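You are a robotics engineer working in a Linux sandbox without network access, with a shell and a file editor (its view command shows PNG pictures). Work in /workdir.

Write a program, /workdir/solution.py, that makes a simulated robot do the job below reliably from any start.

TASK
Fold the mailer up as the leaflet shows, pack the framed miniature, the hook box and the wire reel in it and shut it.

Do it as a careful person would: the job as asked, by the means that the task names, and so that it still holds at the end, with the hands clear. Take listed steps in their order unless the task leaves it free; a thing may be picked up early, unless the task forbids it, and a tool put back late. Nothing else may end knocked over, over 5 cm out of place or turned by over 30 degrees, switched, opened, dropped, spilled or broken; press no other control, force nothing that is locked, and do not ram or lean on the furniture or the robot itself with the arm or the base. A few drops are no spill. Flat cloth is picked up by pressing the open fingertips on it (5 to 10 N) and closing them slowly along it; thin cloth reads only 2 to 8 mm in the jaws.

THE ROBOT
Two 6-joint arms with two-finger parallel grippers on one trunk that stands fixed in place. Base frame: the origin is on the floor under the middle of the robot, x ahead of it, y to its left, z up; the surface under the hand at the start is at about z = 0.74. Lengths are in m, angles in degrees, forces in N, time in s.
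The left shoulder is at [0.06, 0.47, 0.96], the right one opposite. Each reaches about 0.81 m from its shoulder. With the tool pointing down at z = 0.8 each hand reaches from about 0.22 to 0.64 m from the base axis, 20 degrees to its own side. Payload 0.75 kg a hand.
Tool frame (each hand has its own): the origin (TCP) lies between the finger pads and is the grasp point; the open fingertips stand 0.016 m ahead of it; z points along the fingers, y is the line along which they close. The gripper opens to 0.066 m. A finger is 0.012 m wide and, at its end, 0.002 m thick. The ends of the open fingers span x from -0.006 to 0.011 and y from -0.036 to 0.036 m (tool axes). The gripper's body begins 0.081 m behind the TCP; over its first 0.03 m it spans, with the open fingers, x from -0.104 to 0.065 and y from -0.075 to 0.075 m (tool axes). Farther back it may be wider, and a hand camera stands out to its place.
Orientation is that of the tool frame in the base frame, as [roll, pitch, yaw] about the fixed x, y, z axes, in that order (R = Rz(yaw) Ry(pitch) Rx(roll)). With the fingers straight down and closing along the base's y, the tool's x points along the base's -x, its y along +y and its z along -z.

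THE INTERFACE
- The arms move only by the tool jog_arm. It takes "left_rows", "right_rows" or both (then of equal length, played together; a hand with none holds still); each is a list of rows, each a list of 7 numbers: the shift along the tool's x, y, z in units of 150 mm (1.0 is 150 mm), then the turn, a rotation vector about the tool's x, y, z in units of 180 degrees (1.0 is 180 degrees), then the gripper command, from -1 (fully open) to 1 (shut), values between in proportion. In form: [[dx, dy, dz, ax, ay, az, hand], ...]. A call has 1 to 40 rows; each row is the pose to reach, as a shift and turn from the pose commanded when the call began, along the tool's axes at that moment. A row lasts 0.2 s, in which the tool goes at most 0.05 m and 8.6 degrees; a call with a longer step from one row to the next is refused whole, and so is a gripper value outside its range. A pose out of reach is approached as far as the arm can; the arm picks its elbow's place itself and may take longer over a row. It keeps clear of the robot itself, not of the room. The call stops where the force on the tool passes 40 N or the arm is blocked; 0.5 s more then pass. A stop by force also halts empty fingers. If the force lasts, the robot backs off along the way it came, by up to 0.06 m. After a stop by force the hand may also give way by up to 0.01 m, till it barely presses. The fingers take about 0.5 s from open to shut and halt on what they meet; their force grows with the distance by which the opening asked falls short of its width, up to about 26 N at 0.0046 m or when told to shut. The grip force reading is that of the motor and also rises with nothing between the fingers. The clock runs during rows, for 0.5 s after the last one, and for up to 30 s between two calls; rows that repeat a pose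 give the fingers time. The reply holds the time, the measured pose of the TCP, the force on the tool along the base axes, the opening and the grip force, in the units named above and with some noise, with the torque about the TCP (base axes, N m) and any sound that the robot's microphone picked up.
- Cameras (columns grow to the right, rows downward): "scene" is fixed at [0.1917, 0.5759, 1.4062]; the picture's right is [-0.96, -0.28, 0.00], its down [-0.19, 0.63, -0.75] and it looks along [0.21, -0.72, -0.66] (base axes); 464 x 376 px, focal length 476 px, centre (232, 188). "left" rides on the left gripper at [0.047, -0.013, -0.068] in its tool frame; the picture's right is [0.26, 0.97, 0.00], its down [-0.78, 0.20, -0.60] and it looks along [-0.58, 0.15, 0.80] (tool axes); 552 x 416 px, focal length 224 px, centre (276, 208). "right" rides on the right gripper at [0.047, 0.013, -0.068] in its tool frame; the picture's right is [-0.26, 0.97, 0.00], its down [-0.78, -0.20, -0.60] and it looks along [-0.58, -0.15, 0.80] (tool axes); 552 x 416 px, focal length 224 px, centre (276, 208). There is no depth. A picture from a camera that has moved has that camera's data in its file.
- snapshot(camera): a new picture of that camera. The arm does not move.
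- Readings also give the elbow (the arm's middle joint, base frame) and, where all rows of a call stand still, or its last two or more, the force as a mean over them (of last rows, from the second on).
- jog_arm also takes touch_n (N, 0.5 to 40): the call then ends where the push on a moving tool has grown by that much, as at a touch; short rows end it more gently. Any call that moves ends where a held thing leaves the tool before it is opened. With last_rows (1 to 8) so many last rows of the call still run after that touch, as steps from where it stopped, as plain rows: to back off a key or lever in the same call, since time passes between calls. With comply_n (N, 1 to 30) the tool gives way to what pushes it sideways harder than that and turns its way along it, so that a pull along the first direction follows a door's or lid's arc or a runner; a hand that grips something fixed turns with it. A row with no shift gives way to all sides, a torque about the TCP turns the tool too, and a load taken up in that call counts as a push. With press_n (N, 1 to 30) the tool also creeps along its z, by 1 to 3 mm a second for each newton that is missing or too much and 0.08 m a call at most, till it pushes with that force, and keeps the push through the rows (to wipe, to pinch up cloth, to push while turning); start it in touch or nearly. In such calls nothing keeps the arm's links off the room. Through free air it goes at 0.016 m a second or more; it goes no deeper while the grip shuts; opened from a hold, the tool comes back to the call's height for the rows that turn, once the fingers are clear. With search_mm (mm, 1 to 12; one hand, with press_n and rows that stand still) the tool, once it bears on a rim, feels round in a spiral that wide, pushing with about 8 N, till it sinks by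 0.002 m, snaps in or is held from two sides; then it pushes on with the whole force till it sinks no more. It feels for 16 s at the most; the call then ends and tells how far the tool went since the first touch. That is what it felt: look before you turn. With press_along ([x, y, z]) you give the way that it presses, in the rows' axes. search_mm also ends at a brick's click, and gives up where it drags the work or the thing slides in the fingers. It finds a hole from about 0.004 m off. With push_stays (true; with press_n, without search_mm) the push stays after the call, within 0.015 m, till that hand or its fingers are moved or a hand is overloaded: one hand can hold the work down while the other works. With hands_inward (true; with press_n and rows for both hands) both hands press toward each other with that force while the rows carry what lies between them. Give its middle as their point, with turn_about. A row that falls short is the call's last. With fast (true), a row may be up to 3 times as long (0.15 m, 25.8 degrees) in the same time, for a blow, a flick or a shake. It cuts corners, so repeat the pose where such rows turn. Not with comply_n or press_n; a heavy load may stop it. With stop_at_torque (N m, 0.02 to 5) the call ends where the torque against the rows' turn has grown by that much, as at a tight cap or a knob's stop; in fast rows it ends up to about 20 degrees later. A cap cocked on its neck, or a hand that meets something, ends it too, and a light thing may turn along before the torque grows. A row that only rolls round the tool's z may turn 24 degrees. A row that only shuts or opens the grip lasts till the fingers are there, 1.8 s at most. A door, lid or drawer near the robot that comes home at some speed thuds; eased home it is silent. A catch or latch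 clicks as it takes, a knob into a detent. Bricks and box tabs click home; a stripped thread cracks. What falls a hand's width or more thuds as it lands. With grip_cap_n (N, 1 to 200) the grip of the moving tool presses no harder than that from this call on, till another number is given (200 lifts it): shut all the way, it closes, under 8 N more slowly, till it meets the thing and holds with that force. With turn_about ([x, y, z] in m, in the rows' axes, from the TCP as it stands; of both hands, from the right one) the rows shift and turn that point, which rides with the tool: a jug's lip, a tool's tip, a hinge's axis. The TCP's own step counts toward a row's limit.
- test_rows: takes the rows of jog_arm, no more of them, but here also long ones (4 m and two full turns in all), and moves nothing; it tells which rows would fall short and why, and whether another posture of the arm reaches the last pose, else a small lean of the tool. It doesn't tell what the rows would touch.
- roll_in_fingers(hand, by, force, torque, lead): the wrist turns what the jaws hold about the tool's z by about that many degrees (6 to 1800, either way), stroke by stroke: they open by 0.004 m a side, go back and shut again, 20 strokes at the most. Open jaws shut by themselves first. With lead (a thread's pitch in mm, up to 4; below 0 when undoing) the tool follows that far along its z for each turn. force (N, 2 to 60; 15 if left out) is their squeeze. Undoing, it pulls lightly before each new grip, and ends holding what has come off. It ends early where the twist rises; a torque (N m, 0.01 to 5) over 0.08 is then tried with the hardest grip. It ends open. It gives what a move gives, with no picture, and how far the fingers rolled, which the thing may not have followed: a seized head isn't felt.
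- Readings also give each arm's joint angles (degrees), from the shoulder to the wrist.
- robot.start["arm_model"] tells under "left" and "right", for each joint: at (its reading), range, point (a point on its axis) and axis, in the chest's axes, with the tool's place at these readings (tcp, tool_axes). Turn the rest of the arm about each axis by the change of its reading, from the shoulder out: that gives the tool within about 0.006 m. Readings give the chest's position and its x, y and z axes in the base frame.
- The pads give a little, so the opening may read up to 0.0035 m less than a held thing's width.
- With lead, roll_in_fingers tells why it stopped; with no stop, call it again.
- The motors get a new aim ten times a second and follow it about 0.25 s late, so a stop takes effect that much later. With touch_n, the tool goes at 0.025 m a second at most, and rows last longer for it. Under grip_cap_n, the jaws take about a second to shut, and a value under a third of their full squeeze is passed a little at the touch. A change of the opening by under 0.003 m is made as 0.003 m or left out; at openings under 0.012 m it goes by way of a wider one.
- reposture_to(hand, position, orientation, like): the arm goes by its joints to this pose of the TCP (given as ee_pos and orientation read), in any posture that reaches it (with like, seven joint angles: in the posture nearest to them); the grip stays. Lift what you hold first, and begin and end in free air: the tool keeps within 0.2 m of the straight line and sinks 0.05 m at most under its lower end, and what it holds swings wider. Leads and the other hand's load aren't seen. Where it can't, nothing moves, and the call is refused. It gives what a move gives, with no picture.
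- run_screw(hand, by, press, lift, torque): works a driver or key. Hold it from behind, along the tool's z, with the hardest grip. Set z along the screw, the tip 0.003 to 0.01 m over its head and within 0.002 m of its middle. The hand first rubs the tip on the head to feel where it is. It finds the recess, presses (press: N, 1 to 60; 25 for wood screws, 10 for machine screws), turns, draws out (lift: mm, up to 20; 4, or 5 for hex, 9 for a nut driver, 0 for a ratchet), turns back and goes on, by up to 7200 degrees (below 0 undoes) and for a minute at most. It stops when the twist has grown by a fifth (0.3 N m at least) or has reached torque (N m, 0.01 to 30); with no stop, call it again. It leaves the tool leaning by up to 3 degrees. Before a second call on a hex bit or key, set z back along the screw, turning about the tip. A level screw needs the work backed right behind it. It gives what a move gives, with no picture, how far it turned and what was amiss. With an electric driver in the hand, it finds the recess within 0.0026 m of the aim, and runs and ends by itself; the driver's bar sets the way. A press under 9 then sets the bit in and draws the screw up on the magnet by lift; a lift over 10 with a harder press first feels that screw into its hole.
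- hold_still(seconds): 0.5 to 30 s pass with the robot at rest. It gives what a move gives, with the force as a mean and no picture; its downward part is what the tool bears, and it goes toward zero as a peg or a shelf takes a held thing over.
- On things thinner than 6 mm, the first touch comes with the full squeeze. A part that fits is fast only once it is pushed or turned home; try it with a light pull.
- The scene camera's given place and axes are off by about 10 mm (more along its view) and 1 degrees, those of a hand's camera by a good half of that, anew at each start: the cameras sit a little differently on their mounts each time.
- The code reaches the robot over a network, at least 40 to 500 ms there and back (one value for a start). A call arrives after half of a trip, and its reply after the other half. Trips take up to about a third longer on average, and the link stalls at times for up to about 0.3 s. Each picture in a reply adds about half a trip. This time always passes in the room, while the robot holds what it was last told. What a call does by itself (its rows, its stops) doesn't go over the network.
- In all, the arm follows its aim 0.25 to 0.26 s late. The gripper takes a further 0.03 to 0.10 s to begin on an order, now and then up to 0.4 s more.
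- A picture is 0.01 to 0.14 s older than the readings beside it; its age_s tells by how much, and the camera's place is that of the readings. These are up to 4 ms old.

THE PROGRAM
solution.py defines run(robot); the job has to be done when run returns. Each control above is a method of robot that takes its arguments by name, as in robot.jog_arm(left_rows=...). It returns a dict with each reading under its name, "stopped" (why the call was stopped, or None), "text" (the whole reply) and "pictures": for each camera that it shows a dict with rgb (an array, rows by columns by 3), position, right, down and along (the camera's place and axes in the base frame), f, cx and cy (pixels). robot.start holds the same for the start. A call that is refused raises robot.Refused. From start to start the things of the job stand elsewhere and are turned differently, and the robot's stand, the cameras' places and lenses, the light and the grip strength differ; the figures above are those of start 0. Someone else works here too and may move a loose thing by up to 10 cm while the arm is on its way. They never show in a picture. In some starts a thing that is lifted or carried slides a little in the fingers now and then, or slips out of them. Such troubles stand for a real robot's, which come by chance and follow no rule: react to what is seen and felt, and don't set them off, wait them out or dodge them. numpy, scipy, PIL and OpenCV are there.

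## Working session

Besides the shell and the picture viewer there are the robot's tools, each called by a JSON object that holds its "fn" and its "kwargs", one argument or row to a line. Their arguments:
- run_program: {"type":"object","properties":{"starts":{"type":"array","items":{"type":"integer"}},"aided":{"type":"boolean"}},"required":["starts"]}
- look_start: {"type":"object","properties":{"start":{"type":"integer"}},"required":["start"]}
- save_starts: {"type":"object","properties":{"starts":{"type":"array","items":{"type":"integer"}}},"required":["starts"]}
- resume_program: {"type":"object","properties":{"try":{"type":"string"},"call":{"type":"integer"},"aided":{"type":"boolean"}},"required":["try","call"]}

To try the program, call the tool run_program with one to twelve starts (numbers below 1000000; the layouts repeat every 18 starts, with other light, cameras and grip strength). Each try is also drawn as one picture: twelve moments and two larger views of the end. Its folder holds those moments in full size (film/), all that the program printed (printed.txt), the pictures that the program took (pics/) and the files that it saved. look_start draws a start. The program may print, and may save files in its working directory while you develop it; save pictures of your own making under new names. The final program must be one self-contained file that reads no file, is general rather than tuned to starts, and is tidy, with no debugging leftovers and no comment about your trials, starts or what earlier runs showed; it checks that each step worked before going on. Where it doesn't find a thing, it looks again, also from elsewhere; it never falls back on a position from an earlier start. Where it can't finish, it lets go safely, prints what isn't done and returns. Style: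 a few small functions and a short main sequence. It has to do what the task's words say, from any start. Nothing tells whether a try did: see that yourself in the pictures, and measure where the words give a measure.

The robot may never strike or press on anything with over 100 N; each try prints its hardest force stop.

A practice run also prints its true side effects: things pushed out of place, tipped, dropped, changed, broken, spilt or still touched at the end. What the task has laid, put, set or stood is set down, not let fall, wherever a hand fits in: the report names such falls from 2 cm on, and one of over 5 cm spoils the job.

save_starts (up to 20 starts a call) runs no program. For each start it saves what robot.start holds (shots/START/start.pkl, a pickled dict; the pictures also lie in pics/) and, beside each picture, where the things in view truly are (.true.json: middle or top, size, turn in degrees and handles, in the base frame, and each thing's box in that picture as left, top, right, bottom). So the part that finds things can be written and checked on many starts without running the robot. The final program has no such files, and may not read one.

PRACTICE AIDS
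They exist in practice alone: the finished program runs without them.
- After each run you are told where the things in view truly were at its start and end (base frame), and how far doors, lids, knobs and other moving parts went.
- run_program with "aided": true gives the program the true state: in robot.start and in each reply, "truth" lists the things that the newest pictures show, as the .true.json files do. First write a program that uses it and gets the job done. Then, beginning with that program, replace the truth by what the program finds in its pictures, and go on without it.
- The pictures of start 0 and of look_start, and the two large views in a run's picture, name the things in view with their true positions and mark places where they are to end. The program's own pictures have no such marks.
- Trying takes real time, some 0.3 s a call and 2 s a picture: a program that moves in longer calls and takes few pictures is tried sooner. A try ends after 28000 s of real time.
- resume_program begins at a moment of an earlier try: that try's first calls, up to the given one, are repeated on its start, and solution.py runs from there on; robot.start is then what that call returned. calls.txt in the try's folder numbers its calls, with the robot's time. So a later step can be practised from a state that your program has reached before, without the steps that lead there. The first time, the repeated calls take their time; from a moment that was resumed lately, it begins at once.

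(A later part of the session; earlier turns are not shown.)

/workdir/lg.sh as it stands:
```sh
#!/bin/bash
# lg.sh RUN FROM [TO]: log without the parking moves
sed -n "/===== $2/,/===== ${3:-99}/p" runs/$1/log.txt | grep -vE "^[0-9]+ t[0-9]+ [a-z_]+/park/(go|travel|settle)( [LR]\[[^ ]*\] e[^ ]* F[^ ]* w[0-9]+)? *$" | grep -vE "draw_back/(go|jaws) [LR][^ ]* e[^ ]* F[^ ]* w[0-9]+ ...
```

```bash
cd /workdir && ls && ls runs | tail -20 && wc -l src/*.py && W=200 ./lg.sh 069_start159 5 7 | head -120
```

```text
an1.py
an2.py
an3.py
an4.py
an5.py
an6.py
an7.py
build.sh
cal.pkl
cal.py
calib0.py
calib1.py
calib2.py
calib3.py
chk.py
clr.py
clr2.py
dry.py
e1.py
e10.py
e11.py
e12.py
e13.py
e14.py
e15.py
e16.py
e17.py
e18.py
e19.py
e2.py
e20.py
e21.py
e3.py
e4.py
e5.py
e6.py
e7.py
e8.py
e9.py
ed.py
fake.py
feas.py
kin.py
lg.sh
lib0.py
lib1.py
lib2.py
lk.py
mk.sh
model.py
mont.py
off.py
ops.py
pics
plot.py
res.sh
runs
shots
solution.py
src
src_058
src_059
src_064
src_065
src_066b
st.py
start0
t1.py
t2.py
t3.py
t4.py
t5.py
t6.py
t7.py
t8.py
t9.py
th.py
tips.py
v
vis.py
x1.py
066_start121
066_start122
066_start123
066_start125
066_start134
066_start142
066_start36
066_start4
069_start111
069_start143
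069_start144
069_start145
069_start149
069_start150
069_start151
069_start153
069_start154
069_start156
069_start158
069_start159
  128 src/dev.py
  358 src/p1.py
  438 src/p2.py
  401 src/p3.py
  431 src/p4.py
   46 src/stub.py
 1802 total
# ===== 5 fold the front ears
313 more_views/snap 
# look err [-0.9  1.1  0.5] 
315 pinch/go L[-57,52,40] e[0,0,-2] F[-3,5,1] w37 
316 pinch/jaws L[-58,51,40] e[-1,-1,-2] F[-3,4,1] w10 
317 pinch/jaws L[-59,50,40] e[-1,-2,-1] F[-3,5,1] w2 front=85 back=44 F[111,149,-118,8,0]
318 steer_front_wall/go L[-59,50,40] e[0,-2,-2] F[3,-4,12] w2 front=82
320 more_views/snap 
# look err [-0.4 -0.2  0.7] 
322 fold_front_ear/go R[-81,-127,35] e[0,0,-1] F[0,0,2] w0 
323 over_bend/go R[-31,-76,34] e[4,-3,-2] F[-3,-4,1] w0 Rfe=152
324 over_bend/wait L[-61,53,40] e[-1,-1,-2] F[1,-2,12] w2 R[-30,-74,34] e[4,-1,-2] F[-2,-3,2] w0 
325 over_bend/go R[-29,-119,34] e[-1,1,-2] F[2,4,-3] w0 Rfe=90
329 more_views/snap 
# look err [-0.7  0.2  0.3] 
330 draw_back/go L[-61,50,41] e[-1,-3,0] F[-1,1,-2] w2 M[4,-3,0,3,1]
331 draw_back/jaws L[-60,49,43] e[0,-4,1] F[1,-1,-2] w34 M[4,-3,0,1,0]
336 more_views/snap 
# look err [-0.1 -0.1 -0. ] 
338 pinch/go R[-59,-51,40] e[1,1,-1] F[-3,-4,2] w37 
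339 pinch/jaws R[-59,-50,40] e[0,2,-1] F[-3,-4,1] w10 
340 pinch/jaws R[-58,-49,41] e[1,4,-1] F[-2,-2,2] w2 
341 steer_front_wall/go R[-59,-49,41] e[0,3,-1] F[0,5,15] w2 M[4,1,0,1,0]
343 more_views/snap 
# look err [-0.2  0.9  0.2] 
345 fold_front_ear/go L[-84,130,31] e[-3,2,-5] F[-2,2,1] w0 
346 over_bend/go L[-31,76,32] e[3,3,-4] F[-2,5,2] w0 Lfe=153 M[9,-4,-1,2,0]
347 over_bend/wait L[-31,75,32] e[3,2,-4] F[-1,4,1] w0 R[-57,-53,40] e[0,1,-1] F[-1,1,14] w2 
348 over_bend/go L[-28,120,33] e[0,0,-3] F[3,-5,-2] w0 Lfe=90
352 more_views/snap 
# look err [-0.9  0.8 -0.2] 
353 steer_front_wall/go R[-51,-51,40] e[1,2,-1] F[-2,-1,10] w2 front=92
355 draw_back/jaws R[-49,-50,42] e[3,2,1] F[2,3,-3] w34 front=83
# state Lt=2 Li=20 Lfe=90 Lbe=92 front=83 back=42 Ri=25 Rbe=90 Rfe=90 spot [372.6 -57.6  -2. ] cpu 1
# ===== 6 roll the side walls over
360 more_views/snap 
# look err [0.3 0.1 0.4] 
362 pinch/go R[60,-101,34] e[0,-1,-4] F[1,0,2] w37 
363 pinch/jaws R[60,-101,34] e[-1,-1,-4] F[0,1,2] w10 M[5,0,-1,3,2]
364 pinch/jaws R[59,-101,34] e[-1,-1,-4] F[0,-1,4] w2 
365 steer_back_wall/go R[28,-102,26] e[1,-2,-2] F[1,1,2] w2 back=90 M[4,1,-2,2,0] F[108,155,-114,8,0]
366 raise_back_wall/go R[28,-102,26] e[1,-2,-2] F[1,1,9] w2 
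368 more_views/snap 
# look err [-1.   0.6  0.2] 
370 raise_side_wall/go L[-6,216,18] e[-4,1,-1] F[-4,4,7] w66 
371 raise_side_wall/go L[0,50,85] e[3,1,1] F[-2,6,2] w66 Lt=14 Lo=82 Li=69
372 raise_side_wall/wait R[32,-103,26] e[0,-2,-2] F[2,-1,9] w2 
373 raise_side_wall/go L[-1,148,139] e[1,1,-1] F[0,0,-2] w66 Lt=4 Li=38
377 more_views/snap 
# look err [-0.3 -0.2  0.1] 
379 crease_wall_top/go L[-3,177,52] e[-1,2,-3] F[0,-1,2] w0 Lo=46
380 crease_wall_top/go L[5,102,71] e[7,3,4] F[1,9,32] w0 Lt=23 Lo=91 Lfe=97 Lbe=115 Lw=-2 M[2,-3,2,1,0]
381 crease_wall_top/go L[5,102,71] e[7,3,4] F[3,8,30] w0 Lt=25
382 crease_wall_top/wait L[-2,99,68] e[0,-1,1] F[1,8,26] w0 R[32,-102,25] e[0,-2,-2] F[1,-1,10] w2 Lt=66 Lfe=90 Lbe=93 Rbe=92
383 crease_wall_top/go L[-3,184,129] e[-1,-1,-1] F[-1,0,-2] w0 
384 park/go L[-3,184,129] e[-1,-1,-1] F[1,-2,-3] w0 Lt=64
385 park/travel L[-58,201,172] e[-3,1,-3] F[3,-2,-1] w66 Li=41
388 more_views/snap 
# look err [-0.7  0.7  0.7] Lt 45/64 
389 press_wall_top/travel L[-8,142,107] e[-1,1,-1] F[0,0,2] w0 Lo=90
390 press_wall_top/go L[0,98,75] e[0,-1,-1] F[-2,3,2] w0 
391 press_wall_top/go L[1,98,69] e[2,-1,3] F[3,-2,14] w0 Lt=73 Li=35
392 roll_side_wall/wait L[1,99,68] e[1,0,2] F[3,-1,15] w0 R[32,-101,25] e[0,-2,-2] F[1,-2,11] w2 Lt=79 Lo=87
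393 park/go L[-2,96,130] e[-1,-3,0] F[0,-1,-2] w0 Lt=44 Li=37
395 press_wall_top/travel L[-8,142,107] e[0,1,-1] F[1,-1,2] w0 Lo=52
396 press_wall_top/go L[1,99,76] e[1,0,0] F[-2,3,3] w0 Lt=58 Lo=57 Li=48
397 press_wall_top/go L[1,98,68] e[1,-1,2] F[1,0,22] w0 Lt=62 Lo=55 Li=53 Lfe=87
398 roll_side_wall/wait L[1,99,68] e[1,0,2] F[1,0,20] w0 R[31,-101,25] e[-1,-2,-3] F[0,-1,10] w2 
399 park/go L[0,97,131] e[0,-2,1] F[1,-1,-2] w0 Lt=44 Li=38
401 press_wall_top/travel L[-8,142,107] e[-1,1,-1] F[1,-1,2] w0 Lo=52
402 press_wall_top/go L[0,98,77] e[0,0,1] F[-3,3,2] w0 Lt=57 Lo=58 Li=47
403 press_wall_top/go L[1,98,68] e[1,-1,2] F[1,-1,24] w0 Lt=60 Lo=56 Li=56
404 roll_side_wall/wait L[1,98,68] e[1,0,2] F[1,0,24] w0 R[31,-101,25] e[-1,-2,-3] F[1,-1,10] w2 Lfe=85
405 park/go L[1,97,132] e[1,-2,2] F[0,-1,-3] w0 Lt=44 Li=38
407 draw_back/go R[32,-98,26] e[0,1,-1] F[-1,0,-2] w2 Rbe=94 M[4,1,1,2,1]
408 draw_back/jaws R[33,-98,27] e[1,1,0] F[1,0,-2] w34 back=45 Rbe=91 M[0,1,1,2,0]
411 park/travel R[-55,-200,173] e[0,0,-2] F[3,2,0] w66 Lo=51
413 more_views/snap 
416 more_views/snap 
# look err [-0.3  8.6  0. ] Ri 17/25 Lo 58/51 Rt 12/-0 Lfe 92/85 Rbe 63/91 WRONG
420 pinch/go L[-18,99,42] e[0,-1,2] F[-2,3,4] w43 Lt=59 Lo=28 Li=46 Lfe=66 front=81 M[13,-39,-2,16,8]
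421 pinch/jaws L[-18,98,41] e[1,-2,0] F[-1,4,2] w15 Lt=54 Lo=47 Li=44 front=66 M[23,-35,2,66,39]
422 pinch/jaws L[-17,99,41] e[1,-1,0] F[-1,2,2] w2 Lt=48 Lo=0 Li=42 Lfe=72 M[17,-73,1,3,1]
# PRINT 6 TROUBLE no card between the fingers
424 draw_back/jaws L[-16,97,42] e[3,-2,1] F[0,1,2] w34 Lt=43 Lo=15 Li=38 M[17,-73,1,1,0]
434 more_views/snap 
437 more_views/snap 
# look err [ 0.3 -0.1 -0.1] Rbe 84/90 Ri 11/25 Li 44/38 Rt 13/-0 Lt 33/43 Lfe 87/72 Lo 49/15 
441 pinch/go R[59,-100,36] e[0,0,-2] F[1,0,2] w37 back=44 M[5,-1,0,4,2]
442 pinch/jaws R[58,-99,35] e[-1,1,-3] F[0,0,1] w10 
443 pinch/jaws R[58,-99,35] e[-1,1,-3] F[-2,-1,4] w2 
444 steer_back_wall/go R[27,-102,26] e[0,-2,-1] F[2,0,2] w2 back=89 M[5,0,-2,2,0]
445 raise_back_wall/go R[27,-103,26] e[0,-3,-2] F[-2,-2,13] w2 Rbe=89
447 more_views/snap 
450 more_views/snap 
# look err [-1.   1.5  0.1] Rbe 80/89 Rt 14/-0 Ri 8/25 Li 64/38 Lt 12/43 
454 roll_wall/go L[-5,205,56] e[0,1,-1] F[0,-1,2] w66 
455 roll_wall/go L[5,85,35] e[7,-3,15] F[-4,8,11] w35 Lt=47 Lo=90 Li=96 Lfe=94
456 roll_wall/go L[5,87,34] e[7,-4,13] F[5,-9,2] w34 Li=100 Lfe=89
457 roll_wall/jaws L[4,89,34] e[6,-2,13] F[2,-1,0] w29 Lt=42 Li=108
458 roll_wall/go L[3,89,34] e[5,-6,10] F[5,-10,1] w29 Lt=40
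459 roll_wall/jaws L[3,89,34] e[5,-6,10] F[4,-10,0] w29 Li=110
460 rock_wall/go L[-2,94,47] e[0,-4,-1] F[5,-12,-5] w27 Lt=38 Ro=3 M[1,4,1,7,3]
461 rock_wall/jaws L[-1,96,48] e[1,-2,0] F[5,-9,-2] w26 
462 rock_wall/go L[-4,101,42] e[-2,-1,-6] F[-2,3,12] w27 Li=116 back=90 Ro=1 M[-1,5,1,1,0]
463 rock_wall/wait L[-4,101,42] e[-2,-1,-6] F[2,-3,12] w27 R[27,-96,25] e[-4,6,-3] F[-1,1,9] w2 Lt=41
464 rock_wall/go L[-1,97,52] e[1,-4,10] F[2,-5,1] w26 Li=113 Ro=3 M[1,4,1,6,3]
465 roll_wall/jaws L[0,97,52] e[2,-4,10] F[1,-5,0] w26 
466 rock_wall/go L[-2,98,54] e[0,0,1] F[3,-6,-3] w21 Lt=37
467 rock_wall/jaws L[-2,98,54] e[0,0,1] F[3,-7,-2] w21 
468 rock_wall/go L[-2,100,51] e[0,-2,-2] F[-1,4,16] w26 Ro=1 M[1,4,1,1,0]
469 rock_wall/wait L[-2,100,51] e[0,-2,-2] F[0,3,16] w26 R[27,-97,24] e[-4,5,-3] F[0,1,10] w2 
470 rock_wall/go L[-1,98,61] e[1,-4,10] F[-2,4,0] w24 Lt=35 M[1,4,1,5,2]
471 roll_wall/jaws L[0,98,62] e[2,-4,10] F[-2,4,-1] w24 Ro=2
472 rock_wall/go L[2,100,56] e[4,2,5] F[3,-4,2] w18 Lfe=92 M[3,4,0,1,0]
473 rock_wall/jaws L[2,100,56] e[4,2,5] F[2,-4,2] w17 
474 rock_wall/go L[2,100,56] e[4,-2,5] F[0,5,20] w22 Lt=37 Lfe=89 Ro=1
475 rock_wall/wait L[2,100,56] e[4,-2,5] F[0,3,20] w22 R[28,-99,24] e[-3,3,-3] F[-1,1,9] w2 
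476 rock_wall/go L[-1,102,66] e[1,0,10] F[6,-11,-1] w13 Lt=34
477 roll_wall/jaws L[-1,101,69] e[1,-1,13] F[4,-8,2] w15 Lt=46 Lo=86 Li=79
```

```bash
cd /workdir && cat src/p3.py
```

```text
# ---------------------------------------------------------------- holding

def finger(p, R, gap, sign, force=(0, 0, 0)):
    """The waypoint that puts one fingertip (the one toward sign * tool y) at p."""
    return p - sign * gap / 2 * R[:, 1], R, gap, force


def press(arm, p, R, force, gap=0):
    """Come from above and press on something with the fingertips."""
    arm.travel(vec(p[0], p[1], 125), R, gap)
    arm.go((p + 12 * Z,))
    arm.go((p,), (p, R, gap, -force * Z), step=5)
    if abs(arm.lag()[2]) > 7:
        raise Trouble('the fingertips do not rest where they should')


def hold_base(arm, x=-2, y=25, lean=6, tilt=24):
    p = vec(x, y * arm.side, CARD)
    press(arm, p, arm.hand(tilt, arm.lean_to_reach(p, tilt, lean)), 17)


def pinch(arm, p, R, thickness, force=0):
    """Come along the fingers and take an upright piece of card between the pads; p is the grasp point."""
    p = p + 8 * R[:, 2]
    arm.travel(p - 70 * R[:, 2], R, thickness + 34)
    arm.go((p,), step=12)
    arm.jaws(thickness + 7)
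    arm.jaws(0)
    if not thickness - 2.2 < arm.width < thickness + 3:
        raise Trouble('no card between the fingers')
    if force:
        arm.go((p, R, 0, -force * Z))


def hold_side_wall(arm, force=10):
    pinch(arm, vec(-22, arm.side * WALL_Y, 48), arm.hand(0, 24), 9.5, force)


def check_hold(arm):
    if arm.push.any() and arm.lag()[2] < -10:
        raise Trouble(f'the {arm.name} hand has lost its hold')


def let_go(arm):
    if arm.width > 1 or not arm.push.any():
        arm.draw_back(70, max(arm.gap, 34) if arm.width > 1 else None)
    arm.park()


# ---------------------------------------------------------------- folding

def lift_flap(arm, hinge, radius, top, creep=0):
    """Raise a flap that lies flat by pushing on its edge with the outer finger; it keeps part of the bend."""
    s = arm.side

    def at(r, angle, force=0, down=0, tilt=9):
        out, lean = vec(0, *polar(1, angle) * (s, 1)), arm.lean_to_reach(hinge + s * Y * (0.8 * radius - 33), tilt)
        return finger(hinge + r * out + lean / 12 * Z, arm.hand(tilt, lean), OPEN, s, -force * out - down * Z)

    p, R = at(radius + 7, 0)[:2]
    arm.travel(p + 100 * Z, R, OPEN)
    arm.go((p + 8 * Z,))
    arm.go((p,), at(radius + 7, 0, 0, 5), at(radius, 0, 7, 5), step=3)
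    # The fingertip keeps its hold only if it sits right down in the corner between the edge and the table.
    for force, down in ((0, 10), (9, 10), (9, 0)):
        arm.go(at(radius, 0, force, down))
    arm.go(*[at(radius - creep * a / top, a, 9) for a in np.linspace(0, top, 6)[1:]], step=3)
    arm.job.wait(3)
    arm.go(*[at(radius + 8, a) for a in (top, 0.6 * top, 0.3 * top)], at(radius + 8, 4, tilt=30), step=6)


def over_bend(arm, arc, start, top):
    """Follow an arc of waypoints to the top angle, let the crease set, and ease off."""
    arm.go(*[arc(a) for a in np.linspace(start, top, 11)], step=8)
    arm.job.wait(6)
    arm.go(*[arc(a) for a in np.linspace(top, 75, 6)[1:]], step=10)


def fold_back_ear(arm):
    s, hinge = arm.side, vec(80, arm.side * EAR_Y, 0)
    leans = [arm.lean_to_reach(hinge + vec(0, y * s, z), tilt) for y, z, tilt in ((5, 0, 32), (-50, 20, 20))]

    def arc(a):
        y, z = polar(36, a) + polar(CARD / 2, a - 90)
        R = arm.hand(np.interp(a, [45, 100], [32, 20]), np.interp(a, [15, 100], leans))
        return finger(hinge + vec(0, s * y, z + CARD / 2), R, np.interp(a, [70, 110], [OPEN, 30]), s)

    p, R = finger(hinge + vec(0, 56 * s, 3 + leans[0] / 12), arm.hand(32, leans[0]), OPEN, s)[:2]
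    if arm.job.angles[arm.name + ' back ear'] < 10:
        lift_flap(arm, hinge, 48, 40)
    else:
        arm.travel(p + 100 * Z, R, OPEN)
    arm.go((p, R), (p - 16 * s * Y,), step=5)
    over_bend(arm, arc, 15, 158)
    arm.park()


def ear_grasp(arm, back, lean, swing=0):
    """The grasp on a back ear when the back wall stands at that angle and the base is swung up about its front edge."""
    turn = rot(Y, -swing)
    x, z = polar(45, back + 38)
    R = turn @ arm.hand(0, lean)
    return vec(-BASE_X, 0, CARD / 2) + turn @ vec(2 * BASE_X + x, arm.side * EAR_Y, z), R


def steer_back_wall(arm, lean, *stages):
    """With an ear in the fingers, go through (back wall angle, swing) pairs; lean is the hand's with the wall flat."""
    ways = []
    for a, b in zip(stages, stages[1:]):
        for back, swing in np.linspace(a, b, 7)[1:]:
            p, R = ear_grasp(arm, back, lean + back, swing)
            ways.append((p + 8 * R[:, 2], R))
    arm.go(*ways, step=7)


def apart(a, b):
    """How much two spots differ for the arms' reach."""
    return np.linalg.norm(np.subtract(a, b) * (3, 1, 4))


def better_spot(job, angles, span=255):
    """The spot nearest to WORK_SPOT to which the mailer, so bent and with that span kept free, slides without touching anything."""
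    free = job.table.copy()
    for name, spot in job.things.items():
        paint(free, thing_slabs(name, spot), 0, 0)
    room = room_map(free)
    points = np.concatenate(mailer_slabs((0, 0, 0), angles), 1)[0, ::3] - TABLE * Z
    points = np.vstack([points, span * Y, -span * Y])

    def score(spot):
        path = map(placed, np.linspace(job.spot, spot, 7)[1:])
        tight = sum(max(0, 12 - room_at(room, points @ axes.T + origin).min()) for axes, origin in path)
        return -apart(spot, WORK_SPOT) - 5 * tight

    return max((climb(score, start, vec(3, 3, 1), (8, 4, 2, 1)) for start in (job.spot, vec(*WORK_SPOT))), key=lambda r: r[0])[1]


def slide_to(arm, spot):
    """Slide the mailer, which this hand holds, to another spot on the table."""
    job, (p, R) = arm.job, arm.pose(arm.goal)
    path = map(placed, np.linspace(job.spot, spot, 7)[1:])
    arm.go(*[(*arm.in_frame(axes @ p + origin, axes @ R), None, arm.push) for axes, origin in path], step=10)
    job.spot = vec(*spot)


def drag_blank(arm):
    """Press the flat blank with both open fingertips and draw it nearer."""
    p = vec(0, 0, CARD)
    press(arm, p, arm.hand(0, arm.lean_to_reach(p, 0)), 7, OPEN)
    slide_to(arm, better_spot(arm.job, {}))
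    arm.park()


def take_back_ear(arm):
    """Gives the lean that the hand would have with the back wall flat."""
    back = arm.job.angles['back']
    lean = arm.lean_to_reach(ear_grasp(arm, back, 0)[0], 0, -14)
    pinch(arm, *ear_grasp(arm, back, lean), CARD)
    return lean - back


def bend_back_wall(arm, top):
    lean = take_back_ear(arm)
    steer_back_wall(arm, lean, (arm.job.angles['back'], 0), (top, 0))
    arm.job.wait(5)
    steer_back_wall(arm, lean, (top, 0), (0.57 * top, 0))
    let_go(arm)


def start_front_wall(arm):
    """The front wall lies too near the robot to be lifted: it is held down, and the rest is swung up instead."""
    other, back = arm.job.other(arm), arm.job.angles['back']
    lean = take_back_ear(arm)
    press(other, vec(-95, 25 * other.side, CARD), other.hand(15, 3, -90 * other.side), 16)
    steer_back_wall(arm, lean, (back, 0), (back - 6, 62))
    arm.job.wait(5)
    steer_back_wall(arm, lean, (back - 6, 62), (back, 31))
    other.draw_back(110)
    other.park()
    steer_back_wall(arm, lean, (back, 31), (back, 0))
    let_go(arm)


def fold_front_wall(arm):
    def arc(a):
        x, z = polar(50, a) + polar(CARD / 2, a - 90)
        R = arm.hand(np.interp(a, [50, 100], [0, 20]), np.interp(a, [60, 110], [14, 0]), 90 * arm.side)
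        return finger(vec(-BASE_X - x, 62 * arm.side, z + CARD / 2), R, np.interp(a, [60, 110], [OPEN, 14]), -arm.side)

    start = max(8, arm.job.angles['front'] - 24)
    p, R = arc(start)[:2]
    arm.travel(p + vec(-10, 0, 90), R, OPEN)
    arm.go((p + vec(-10, 0, 3),))
    over_bend(arm, arc, start, 149)
    arm.park()


def start_side_flap(arm):
    lift_flap(arm, vec(-2, 169 * arm.side, 0), 65, 62, creep=2)
    arm.park()


def front_grasp(arm, angle):
    x, z = polar(48, angle)
    return vec(-BASE_X - x, 55 * arm.side, z + CARD / 2), rot(Y, angle - 90) @ arm.hand(18, 0, 90 * arm.side)


def steer_front_wall(arm, angle):
    p, R = front_grasp(arm, angle)
    arm.go((p + 8 * R[:, 2], R, 0, arm.push), (p + 8 * R[:, 2], R, 0, -10 * Z), step=4)
    arm.job.angles['front'] = angle


def hold_front_wall(arm):
    """Hold the wall just short of upright, so that its ears swing in clear of the base."""
    pinch(arm, *front_grasp(arm, arm.job.angles['front']), CARD)
    steer_front_wall(arm, 83)


def fold_front_ear(arm):
    s = arm.side
    R = arm.hand(8, arm.lean_to_reach(vec(-35, 70 * s, 36), 8, 2))

    def arc(a):
        y, x = polar(34, a) + polar(12, a - 90)
        return vec(x - 58, s * (EAR_Y + y), 36), R, 0

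    arm.travel(arc(-20)[0] + 85 * Z, R, 0)
    arm.go(arc(-20))
    over_bend(arm, arc, 0, 158)
    arm.park()


def raise_back_wall(arm):
    """The ear's edge stops the wall upright; the hand keeps its hold, for the wall would spring back."""
    steer_back_wall(arm, take_back_ear(arm) - 4, (arm.job.angles['back'], 0), (96, 0))
    arm.go((*arm.pose(arm.goal), None, -6 * Z))
    arm.job.angles['back'] = 89


def raise_side_wall(arm):
    s = arm.side
    lean = arm.lean_to_reach(vec(-2, 200 * s, 20), 30)

    def at(y, z, tilt, least=0):
        return finger(vec(-2, s * y, z), arm.hand(tilt, max(least, lean)), OPEN, s)

    arm.travel(*at(245, 100, 30)[:3])
    arm.go(at(243, 3, 30))
    path = [at(222, 8, 30), at(208, 27, 28), at(188, 46, 25), at(150, 68, 16, 8), at(115, 84, 8, 21), at(82, 82, 4, 24)]
    arm.go(*path, step=8)
    arm.job.wait(4)
    arm.go(path[4], path[3], at(175, 95, 5, 20), at(180, 140, 0, 20), step=10)
    arm.park()


def crease_wall_top(arm):
    """Press the inner wall down right beside the wall top, or only the inner wall's own crease would bend."""
    R = arm.hand(5, 18, 90 * arm.side)

    def at(y, z, inward=0, down=0):
        return vec(-2, arm.side * y, z), R, 0, vec(0, -arm.side * inward, -down)

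    arm.travel(*at(185, 130)[:3])
    arm.go(at(175, 55))
    arm.go(at(106, 77), at(103, 73), at(102, 68, 4, 6), at(100, 66.5, 7, 11), at(99, 66.5, 9, 17), at(99, 66.5, 10, 25), step=4)
    arm.go(at(99, 66.5, 10, 25 + np.clip(27 - arm.force[2], 0, 7)))
    arm.job.wait(6)
    arm.go(at(100, 72), at(135, 80), at(175, 75), at(185, 130), step=12)
    arm.park()


def astride(arm, y, z, down=0, rock=0):
    """A waypoint with a finger on either side of this arm's side wall."""
    return vec(-2, arm.side * y, z), rot(X, arm.side * rock) @ arm.hand(0, 24), None, -down * Z


def rock_wall(arm, z, most):
    """Pinch the double wall at that height and rock the hand inward, so that its pads shear the tabs home."""
    arm.go(astride(arm, 98, z), step=4)
    arm.jaws(4)
    arm.go(*[astride(arm, WALL_Y + a / 8, z, 9 + a / 2, a) for a in np.linspace(0, most, 5)], step=2)
    arm.job.wait(2)
    arm.go(astride(arm, WALL_Y + 2, arm.pose()[0][2], 0, most))


def roll_wall(arm):
    """Roll the inner wall over between the jaws."""
    def outer(y, z, gap, tilt, lean=24):
        return finger(vec(-2, arm.side * y, z), arm.hand(tilt, lean), gap, arm.side)

    lean = arm.lean_to_reach(vec(-2, 170 * arm.side, 60), 20, 12)
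    arm.travel(*outer(240, 110, OPEN, 20, lean)[:3])
    arm.go(outer(235, 46, OPEN, 20, lean))
    arm.go(outer(177, 54, OPEN, 20, max(lean, 16)), outer(137, 50, OPEN, 20, 23), outer(120, 50, 56, 20), outer(104, 51, 46, 20),
           outer(104, 43, 40, 14), outer(104, 32, 36, 6), outer(105, 20, 34, 0), step=6)
    for gap, y, z in ((25, 91, 21), (15, 95, 24)):
        arm.go(astride(arm, y, z), step=4)
        arm.jaws(gap)
    for z, most in ((48, 16), (53, 18), (51, 22)):
        rock_wall(arm, z, most)
        if 'click' in arm.job.heard:
            break
        arm.jaws(15)
    arm.draw_back(70, 50)
    arm.park()


def press_wall_top(arm, force=13):
    p = vec(0, arm.side * (WALL_Y - 1), WALL_HEIGHT)
    R = arm.hand(45, arm.lean_to_reach(p, 45, 10))
    arm.travel(p - 60 * R[:, 2], R, 0)
    arm.go((p + 10 * Z,))
    arm.go((p,), (p, R, 0, -force * Z), step=4)


# ---------------------------------------------------------------- the lid

def turn_flap(arm, name, p, R, top):
    """Pinch a flap of the upright lid and turn it about its crease; p and R are the grasp as on the flat blank."""
    def at(angle, deeper=8):
        turn, shift = panel_frames(arm.job.angles | {'back': 90, name: angle})[name]
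        return turn @ (p + deeper * R[:, 2]) + shift, turn @ R

    start = arm.job.angles[name]
    pinch(arm, *at(start, 0), CARD)
    arm.go(*map(at, np.linspace(start, top, 11)[1:]), step=8)
    arm.job.wait(4)
    arm.go(*map(at, np.linspace(top, 0.6 * top, 5)[1:]), step=8)
    let_go(arm)


def crease_tuck(arm):
    turn_flap(arm, 'tuck', vec(258, 72 * arm.side, 0), rot(Y, 90) @ arm.hand(68, 0, -90 * arm.side), 100)


def crease_wing(arm):
    """A mere push on the uncreased wing would turn the whole box."""
    turn_flap(arm, arm.name + ' wing', vec(175, 136 * arm.side, 0), rot(Y, 90) @ arm.hand(27, 0, 90 * arm.side), 80)


def fold_wing(arm):
    s = arm.side

    def arc(a):
        y, x = polar(36, a) + polar(np.interp(a, [0, 60], [8, 3]), a - 90)
        R = arm.hand(50, np.interp(a, [0, 60, 160], [-12, 0, 30]))
        return vec(BASE_X - x, s * (LID_Y + y), 100), R, 0

    p, R = arc(-22)[:2]
    arm.travel(p + vec(0, 70 * s, 70), R, 0)
    arm.go((p + vec(0, 45 * s, 0),), arc(-22))
    over_bend(arm, arc, 0, 166)
    arm.draw_back(70)
    arm.park()


def on_lid(arm, lid, back=20):
    """A point on the lid's outer face, so far back from the tuck flap's crease."""
    return LID_HINGE + rot(Y, -lid) @ vec(CARD / 2, 15 * arm.side, LID_LENGTH - back)


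def tip_lid(arm):
    """Push the lid over from behind, so that it rests leaning over the box."""
    R = arm.hand(18, 0, 90 * arm.side)
    arm.travel(on_lid(arm, -18) + 110 * Z, R, 0)
    arm.go((on_lid(arm, -18),))
    arm.go(*[(on_lid(arm, a),) for a in np.linspace(-10, 66, 9)], step=8)
    arm.job.wait(5)
    arm.go(*[(on_lid(arm, a),) for a in (50, 35, 20)], (on_lid(arm, 20) + 70 * Z,), step=12)
    arm.park()


def shut_lid(arm):
    """Cradle the lid's front edge between the fingers, squeeze the tuck flap in behind the front wall, and press."""
    s, start = arm.side, np.clip(arm.job.angles['lid'] + 5, 42, 56)

    def push(lid, lean, gap=OPEN, down=0):
        return finger(on_lid(arm, lid), arm.hand(12, lean, 90 * s), gap, s, -down * Z)

    def cradle(lid, tuck):
        across = on_lid(arm, lid) - on_lid(arm, lid, 0) - rot(Y, -lid) @ (rot(Y, -tuck) @ vec(CARD / 2, 0, 38) - X * CARD / 2)
        return push(lid, np.degrees(np.arctan2(across[2], across[0])), np.linalg.norm(across))

    p, R, gap, _ = cradle(start, 45)
    arm.travel(p + 60 * Z, R, gap)
    arm.go((p,), step=8)
    arm.go(*[cradle(start, tuck) for tuck in (65, 80, 95, 110, 122)], step=3)
    arm.go(*[cradle(lid, 122 - max(0, lid - 60)) for lid in np.linspace(start, 68, 4)[1:]], step=5)
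    arm.go(push(70, 35, 55), push(74, 10), push(80, -10), push(90, -14), push(92, -14, down=3), step=5)
    arm.job.wait(12)
    arm.go(push(85, -14), push(70, -14), step=4)
    arm.park()


def feel_lid(arm):
    """The pictures can't tell a lid that is nearly shut from one that is right down."""
    press(arm, on_lid(arm, 91), arm.hand(15, 15), 4)
    arm.park()
```

```bash
cd /workdir && cat src/p4.py
```

```text
# ---------------------------------------------------------------- packing

FINGER_CORNERS = np.array([[x, y, 0] for x in (-10, 10) for y in (-40, 40)])
HAND_CORNERS = np.array([[65, 0, -82], [0, 76, -85], [0, -76, -85], *[[-104, y, z] for y in (-22, 22) for z in (-112, -152)]])


def carry_path(arm, name, turn):
    """Poses from the grasp on a thing, turned so from its place in the box, round the lid to that place."""
    thing, start, s = THINGS[name], arm.in_frame(placed(arm.job.things[name])[1])[0], arm.side
    (x, y), beside = thing.place, min(320, 235 + abs(turn))
    stops = np.array([(*start[:2], 8, turn), (*start[:2], 44, turn), (start[0], s * max(abs(start[1]), beside), 44, turn),
                      (20, s * beside, 44, 0), (x - 16, s * 235, 44, 0), (x - 16, s * 200, 92, 0), (x - 16, y, 92, 0),
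                      (x - 6, y, 80, 0), (x - 4, y, 26, 0), (x, y, CARD + 8, 0)])
    steps = [*stops[:2], *np.linspace(*stops[2:4], 2 + int(abs(turn) / 10)), *stops[4:]]
    return [(step[:3], rot(Z, step[3]) @ arm.hand(0, thing.lean, 180)) for step in steps]


def lane(arm):
    """A place beside the box where the hand has room to turn."""
    return vec(10, 345 * arm.side, 130)


def room_among_things(job, name, points):
    """How far points of the mailer's frame lie from the other things on the table."""
    axes, origin = placed(job.spot)
    outlines = [thing_slabs(other, spot)[0][0, :, :2].astype('f4') for other, spot in job.things.items() if other != name]
    return min((-cv2.pointPolygonTest(outline, point[:2], True) for outline in outlines for point in points @ axes.T + origin),
               default=99)


def ease(arm, name, turn):
    """The least margin of the joints, and of the hand from the other things, the leaflet, the mailer and the robot's stand."""
    path = carry_path(arm, name, turn)
    (axes, origin), (p, R) = placed(arm.job.spot), path[0]
    beside_fingers = room_among_things(arm.job, name, p + FINGER_CORNERS @ R.T)
    path = [(q, R) for q in np.linspace(lane(arm), p + 80 * Z, 5)] + path
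    joints = np.array([arm.joints(p, R) for p, R in path])
    if abs(np.diff(joints, axis=0)).max() > 2:
        return -99
    corners = np.vstack([p + HAND_CORNERS @ R.T for p, R in path[:-5]])
    in_base = corners @ axes.T + origin
    margins = [room_at(arm.job.room, in_base), np.max(in_base[:, ::2] - (170, 845), 1),
               np.max(abs(corners) - (56, 105, 66), 1), np.max(abs(corners - 58 * X) - (8, 148, 230), 1)]
    return min(beside_fingers, np.min(margins) / 3, *map(joint_room, joints))


def grasp_turns(job, name):
    """The turns from its place in the box at which the hand can take the thing."""
    if len(THINGS[name].outline) > 4:
        return np.arange(-360, 360, 20)
    return (job.things[name][2] - job.spot[2]) % 180 + np.arange(-360, 181, 180)


def best_turn(arm, name):
    """The turn with the easiest path, or None where the thing lies out of reach."""
    margins = {turn: ease(arm, name, turn) for turn in grasp_turns(arm.job, name)}
    turn = max(margins, key=lambda turn: min(margins[turn], 10) - abs(turn) / 100)
    return turn if margins[turn] > 2 else None


def search_table(job, name):
    """Look over both sides of the table, beginning where the thing was last seen; tells whether it lies there."""
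    for arm in job.arms if job.things.pop(name, Y)[1] > 0 else job.arms[::-1]:
        arm.park()
        spots = (spot_thing(view, name) for view in chain([snap(arm)], overview(arm)))
        spot = next((spot for spot in spots if spot is not None), None)
        arm.park()
        if spot is not None:
            job.things[name] = spot
            return True
    return False


def things_in_box(arm):
    look(arm)
    views = []
    for y in (60, -20):
        arm.travel(vec(-25, y * arm.side, 140), arm.hand(0, 20), OPEN)
        views.append(snap(arm))
    arm.park()
    return {name for name in THINGS for view in views if seen_in_box(view, name)}


def search_thing(job, name):
    if not search_table(job, name):
        if not any(name in things_in_box(arm) for arm in job.arms):
            raise Trouble(f'the {name} is not in sight')
        job.packed.add(name)


def hover(arm, name, p, R):
    """Go to a pose above the thing and look at it once more; tells whether it still lies as it did."""
    job, before = arm.job, arm.job.things[name]
    arm.travel(lane(arm), R, OPEN)
    for share in 1, 0.7:
        arm.go((share * p + (1 - share) * lane(arm), R))
        view = snap(arm)
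        seen = {other: spot for other in job.things if (spot := spot_thing(view, other)) is not None}
        job.things |= seen
        if name in seen:
            arm.go((p, R))
            return np.linalg.norm((seen[name] - before)[:2]) < 15
    search_thing(job, name)
    return False


def drag_way(arm, name):
    """The shift that brings the thing nearest to a place beside the box, and keeps it clear of the other things."""
    axes, origin = placed(arm.job.spot)
    points = (thing_slabs(name, arm.job.things[name])[0][0] - origin) @ axes

    def cost(shift):
        rooms = [room_among_things(arm.job, name, points + share * shift) for share in (0.2, 0.4, 0.6, 0.8, 1)]
        crowding = 20 * max(0, 4 - min(rooms)) + 5 * max(0, 25 - rooms[-1])
        return np.linalg.norm(points.mean(0) + shift - vec(60, 330 * arm.side, 0)) + crowding

    return min((vec(*polar(length, way), 0) for length in (35, 75) for way in range(0, 360, 15)), key=cost)


def drag_thing(arm, name):
    """Press on the thing and draw it to where it is easier to take."""
    def top():
        return arm.in_frame(placed(arm.job.things[name])[1])[0] + THINGS[name].height * Z

    p = top()
    away = p - arm.in_frame(vec(60, 470 * arm.side, 0))[0]
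    turn = rot(Z, np.degrees(np.arctan2(away[1], away[0])))
    R = next((turn @ arm.hand(0, k) for k in range(10, 45, 5) if arm.joints(p, turn @ arm.hand(0, k))[1] < np.radians(60)),
             turn @ arm.hand(0, 45))
    if hover(arm, name, p - 85 * R[:, 2], R):
        p = top()
        arm.go((p + 12 * Z, R, 16))
        arm.go((p,), (p, R, None, -5 * Z), step=5)
        to = p + drag_way(arm, name)
        arm.go((to, R, None, -5 * Z), (to,), (to + 70 * Z, R, OPEN), step=10)
        arm.job.things[name][:2] += (placed(arm.job.spot)[0] @ (to - p))[:2]


def holds(arm, name):
    return abs(arm.width + 1 - THINGS[name].width) < 5


def carry(arm, name, path):
    """Take the thing along the path into the box; if that fails with it in the hand, put it back."""
    arm.go((path[0][0] + 22 * Z, path[0][1]))
    arm.go(path[0], step=6)
    if arm.lag()[2] > 4:
        raise Trouble(f'the fingers came down on the {name}')
    arm.jaws(THINGS[name].width + 3)
    arm.jaws(0)
    done = 1
    try:
        for end, step in ((2, 10), (len(path) - 5, 20), (len(path) - 3, 20), (len(path) - 1, 10), (len(path), 5)):
            if not holds(arm, name):
                raise Trouble(f'the {name} is not in the fingers')
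            arm.go(*path[done:end], step=step)
            done = end
        if not holds(arm, name) or arm.lag()[2] > 9:
            raise Trouble(f'the {name} did not go down into the box')
    except Trouble:
        if holds(arm, name):
            arm.go(*path[:done][::-1], step=15)
            arm.jaws(OPEN)
        raise
    arm.jaws(min(OPEN, THINGS[name].width + 6))
    arm.go(*path[-2:-5:-1], step=12)
    arm.go(path[-5])


def withdraw(arm):
    p, R = arm.pose(arm.goal)
    arm.go((vec(p[0], p[1], max(p[2], 100)), R), (lane(arm),))
    arm.park()


def fetch(arm, name):
    """Put the thing into the box, or else bring that nearer: draw it within reach, or see where it has gone."""
    job, turn = arm.job, best_turn(arm, name)
    if turn is None:
        return drag_thing(arm, name)
    p, R = carry_path(arm, name, turn)[0]
    if hover(arm, name, p + 80 * Z, R):
        turns = grasp_turns(job, name)
        carry(arm, name, carry_path(arm, name, turns[abs(turns - turn).argmin()]))
        job.packed.add(name)
        del job.things[name]


def pack(job, name):
    for _ in range(8):
        if name not in job.things and name not in job.packed:
            search_thing(job, name)
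        if name in job.packed:
            return
        arm = job.left if job.left.in_frame(placed(job.things[name])[1])[0][1] > 0 else job.right
        look(arm)
        if centre_box(job):
            continue
        try:
            fetch(arm, name)
            withdraw(arm)
        except Trouble as trouble:
            print(trouble)
            arm.draw_back(70, OPEN)
            withdraw(arm)
            job.packed.discard(name)
            search_thing(job, name)
    raise Trouble(f'the {name} cannot be picked up')


# ---------------------------------------------------------------- the steps

def survey(job):
    """Calibrate both arms on the flat blank, and find the things and the free table."""
    start_views = [View(arm, job.robot.start['pictures'][arm.name]) for arm in job.arms]
    views, tips, fits = list(overview(job.right)), {}, []
    job.spot = search_mailer(start_views + views, vec(*WORK_SPOT), {})
    for arm in job.arms:
        own = []
        for p, R in calibration_poses(arm):
            arm.travel(p, R, OPEN)
            own.append(snap(arm))
        tips[arm] = find_fingertips(own)
        values, support = calibrate(own, {arm: tips[arm]}, align(arm, own[::2], job.spot), (20, 12, 8, 5, 3))
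        if support < 90 * len(own):
            raise Trouble('the flat blank is not seen well enough')
        job.spot = values[:3]
        fits.append(values)
        views += own + (list(overview(arm)) if arm is job.left else [])
    job.spot = calibrate(views, tips, np.r_[(fits[0][:3] + fits[1][:3]) / 2, fits[0][3:], fits[1][3:]], (8, 5, 3, 3))[0][:3]
    job.table = map_table(views, job.spot)
    job.room = room_map(without_things(job.table))
    for name in THINGS:
        spots = [spot for spot in (spot_thing(view, name) for view in views) if spot is not None]
        if spots:
            job.things[name] = min(spots, key=lambda spot: np.linalg.norm((spots - spot)[:, :2], axis=1).sum())
    for arm in job.arms[::-1]:
        arm.park()


def panel(arm, name):
    return name if name in PANELS else f'{arm.name} {name}'


def expect(arm, angles):
    """Tell the next look which bends may have come about; paired panels are those on this arm's side."""
    arm.job.expected |= {panel(arm, name): angle for name, angle in angles.items()}


def bend(arm, action, least, expected):
    """Do the action, and again if need be, till the first of the expected panels is seen bent by at least that angle."""
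    job, name = arm.job, panel(arm, next(iter(expected)))
    for tries in range(4):
        if tries or job.angles[name] < least:
            look(arm)
        if job.angles[name] >= least:
            return
        if tries < 3:
            check_hold(job.other(arm))
            expect(arm, expected)
            try:
                action(arm)
            except Trouble as trouble:
                print(trouble)
                let_go(arm)
    raise Trouble(f'the {name} panel is not bent far enough')


@contextmanager
def held(arm, hold, *where):
    """This hand holds the mailer while the other one works."""
    look(arm)
    hold(arm, *where)
    yield arm.job.other(arm)
    let_go(arm)


def bring_within_reach(job):
    if any(arm.lean_to_reach(vec(80, 105 * arm.side, 0), 15) > 22 for arm in job.arms):
        arm = min(job.arms, key=lambda arm: arm.joints(CARD * Z, arm.hand())[1])
        look(arm)
        drag_blank(arm)
        job.other(arm).park()


def fold_back_ears(job):
    for holder in job.right, job.left:
        with held(holder, hold_base) as arm:
            bend(arm, fold_back_ear, 75, {'back ear': 92})


def start_walls(job):
    """With the lid off the table, there is room to slide the mailer to where both arms reach all of it."""
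    left, right = job.arms
    if job.angles['back'] < 24:
        with held(left, hold_base, 0, 45):
            bend(right, lambda arm: bend_back_wall(arm, 72), 24, {'back': 34})
    if job.angles['front'] < 16:
        take_back_ear(right)
        slide_to(right, better_spot(job, job.angles))
        let_go(right)
        look(left)
        bend(right, start_front_wall, 16, {'front': 30})
    with held(left, hold_base, -22, 45, 22):
        bend(right, lambda arm: bend_back_wall(arm, 93), 42, {'back': 50})


def raise_front_wall(job):
    with held(job.left, hold_base, 28, 28, 8, 18) as arm:
        bend(arm, fold_front_wall, 76, {'front': 86, 'left front ear': -3, 'right front ear': -3})
        job.angles['front'] = min(job.angles['front'], 86)  # seen edge-on, the wall may seem to lean inward
        bend(arm, start_side_flap, 11, {'inner wall': 22, 'wall top': 3})
    with held(job.right, hold_base, 0, 25) as arm:
        bend(arm, start_side_flap, 11, {'inner wall': 22, 'wall top': 3})


def fold_front_ears(job):
    for holder in job.arms:
        with held(holder, hold_front_wall) as arm:
            bend(arm, fold_front_ear, 75, {'front ear': 92})
            if arm is job.left:
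                steer_front_wall(holder, 94)
                job.angles['front'] = 86


def roll_side_wall(arm):
    job = arm.job
    bend(arm, raise_side_wall, 30, {'outer wall': 44, 'wall top': 6, 'inner wall': 38})
    if arm.name not in job.creased:
        expect(arm, {'outer wall': 51, 'wall top': 45, 'inner wall': 40})
        crease_wall_top(arm)
        job.creased.add(arm.name)
    job.heard = ''
    bend(arm, roll_wall, 78, {'outer wall': 90, 'wall top': 80, 'inner wall': 99})
    for force in (14, 19, 24):
        if 'click' not in job.heard:
            press_wall_top(arm, force)
            job.wait(3)
            arm.park()


def roll_side_walls(job):
    for holder, hold in (job.right, raise_back_wall), (job.left, hold_side_wall):
        if job.angles[job.other(holder).name + ' outer wall'] < 78:
            expect(holder, {'back': 46} if hold is raise_back_wall else {})
            with held(holder, hold) as arm:
                roll_side_wall(arm)


def centre_box(job):
    """Slide the box to a better spot if there is one; tells whether it did."""
    spot = better_spot(job, job.angles, 165)
    if apart(spot, job.spot) < 45:
        return False
    arm = job.left if job.spot[1] + spot[1] > 0 else job.right
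    look(arm)
    hold_side_wall(arm, 1)
    slide_to(arm, spot)
    let_go(arm)
    return True


def pack_things(job):
    for name in THINGS:
        pack(job, name)
    for name in THINGS.keys() - things_in_box(job.left):
        if search_table(job, name):
            job.packed.remove(name)
            raise Trouble(f'the {name} lies outside the box')
    job.table = without_things(job.table)


def fold_lid_flaps(job):
    centre_box(job)
    for holder in job.arms:
        with held(holder, hold_side_wall) as arm:
            bend(arm, crease_tuck, 40, {'tuck': 58, 'lid': 2})
            bend(arm, crease_wing, 28, {'wing': 44, 'lid': 2})
            bend(arm, fold_wing, 78, {'wing': 100, 'lid': -3})
    centre_box(job)


def close_lid(job):
    with held(job.left, press_wall_top) as arm:
        bend(arm, tip_lid, 25, {'lid': 35})
        bend(arm, shut_lid, 79, {'lid': 90, 'tuck': 90})
    feel_lid(job.right)


STEPS = {'look the table over': survey,
         'bring the blank within reach': bring_within_reach,
         'fold the back ears': fold_back_ears,
         'start the front and back walls': start_walls,
         'raise the front wall': raise_front_wall,
         'fold the front ears': fold_front_ears,
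         'roll the side walls over': roll_side_walls,
         'slide the box within reach': centre_box,
         'pack the things': pack_things,
         'fold the lid wings and the tuck flap': fold_lid_flaps,
         'shut the lid': close_lid}


def hands_off(job):
    for arm in job.arms:
        for move in let_go, Arm.park:
            try:
                move(arm)
                break
            except Trouble as trouble:
                print(trouble)


def attempt(job, step):
    """Try a step up to three times; tells whether it worked."""
    for _ in range(3):
        try:
            step(job)
            return True
        except Exception as trouble:
            print(trouble)
            hands_off(job)
    return False


def run(robot):
    job, to_do = Job(robot), list(STEPS)
    while to_do and attempt(job, STEPS[to_do[0]]):
        to_do.pop(0)
    print('Not done: ' + ', '.join(to_do) if to_do else 'The mailer is folded, packed and shut.')
```

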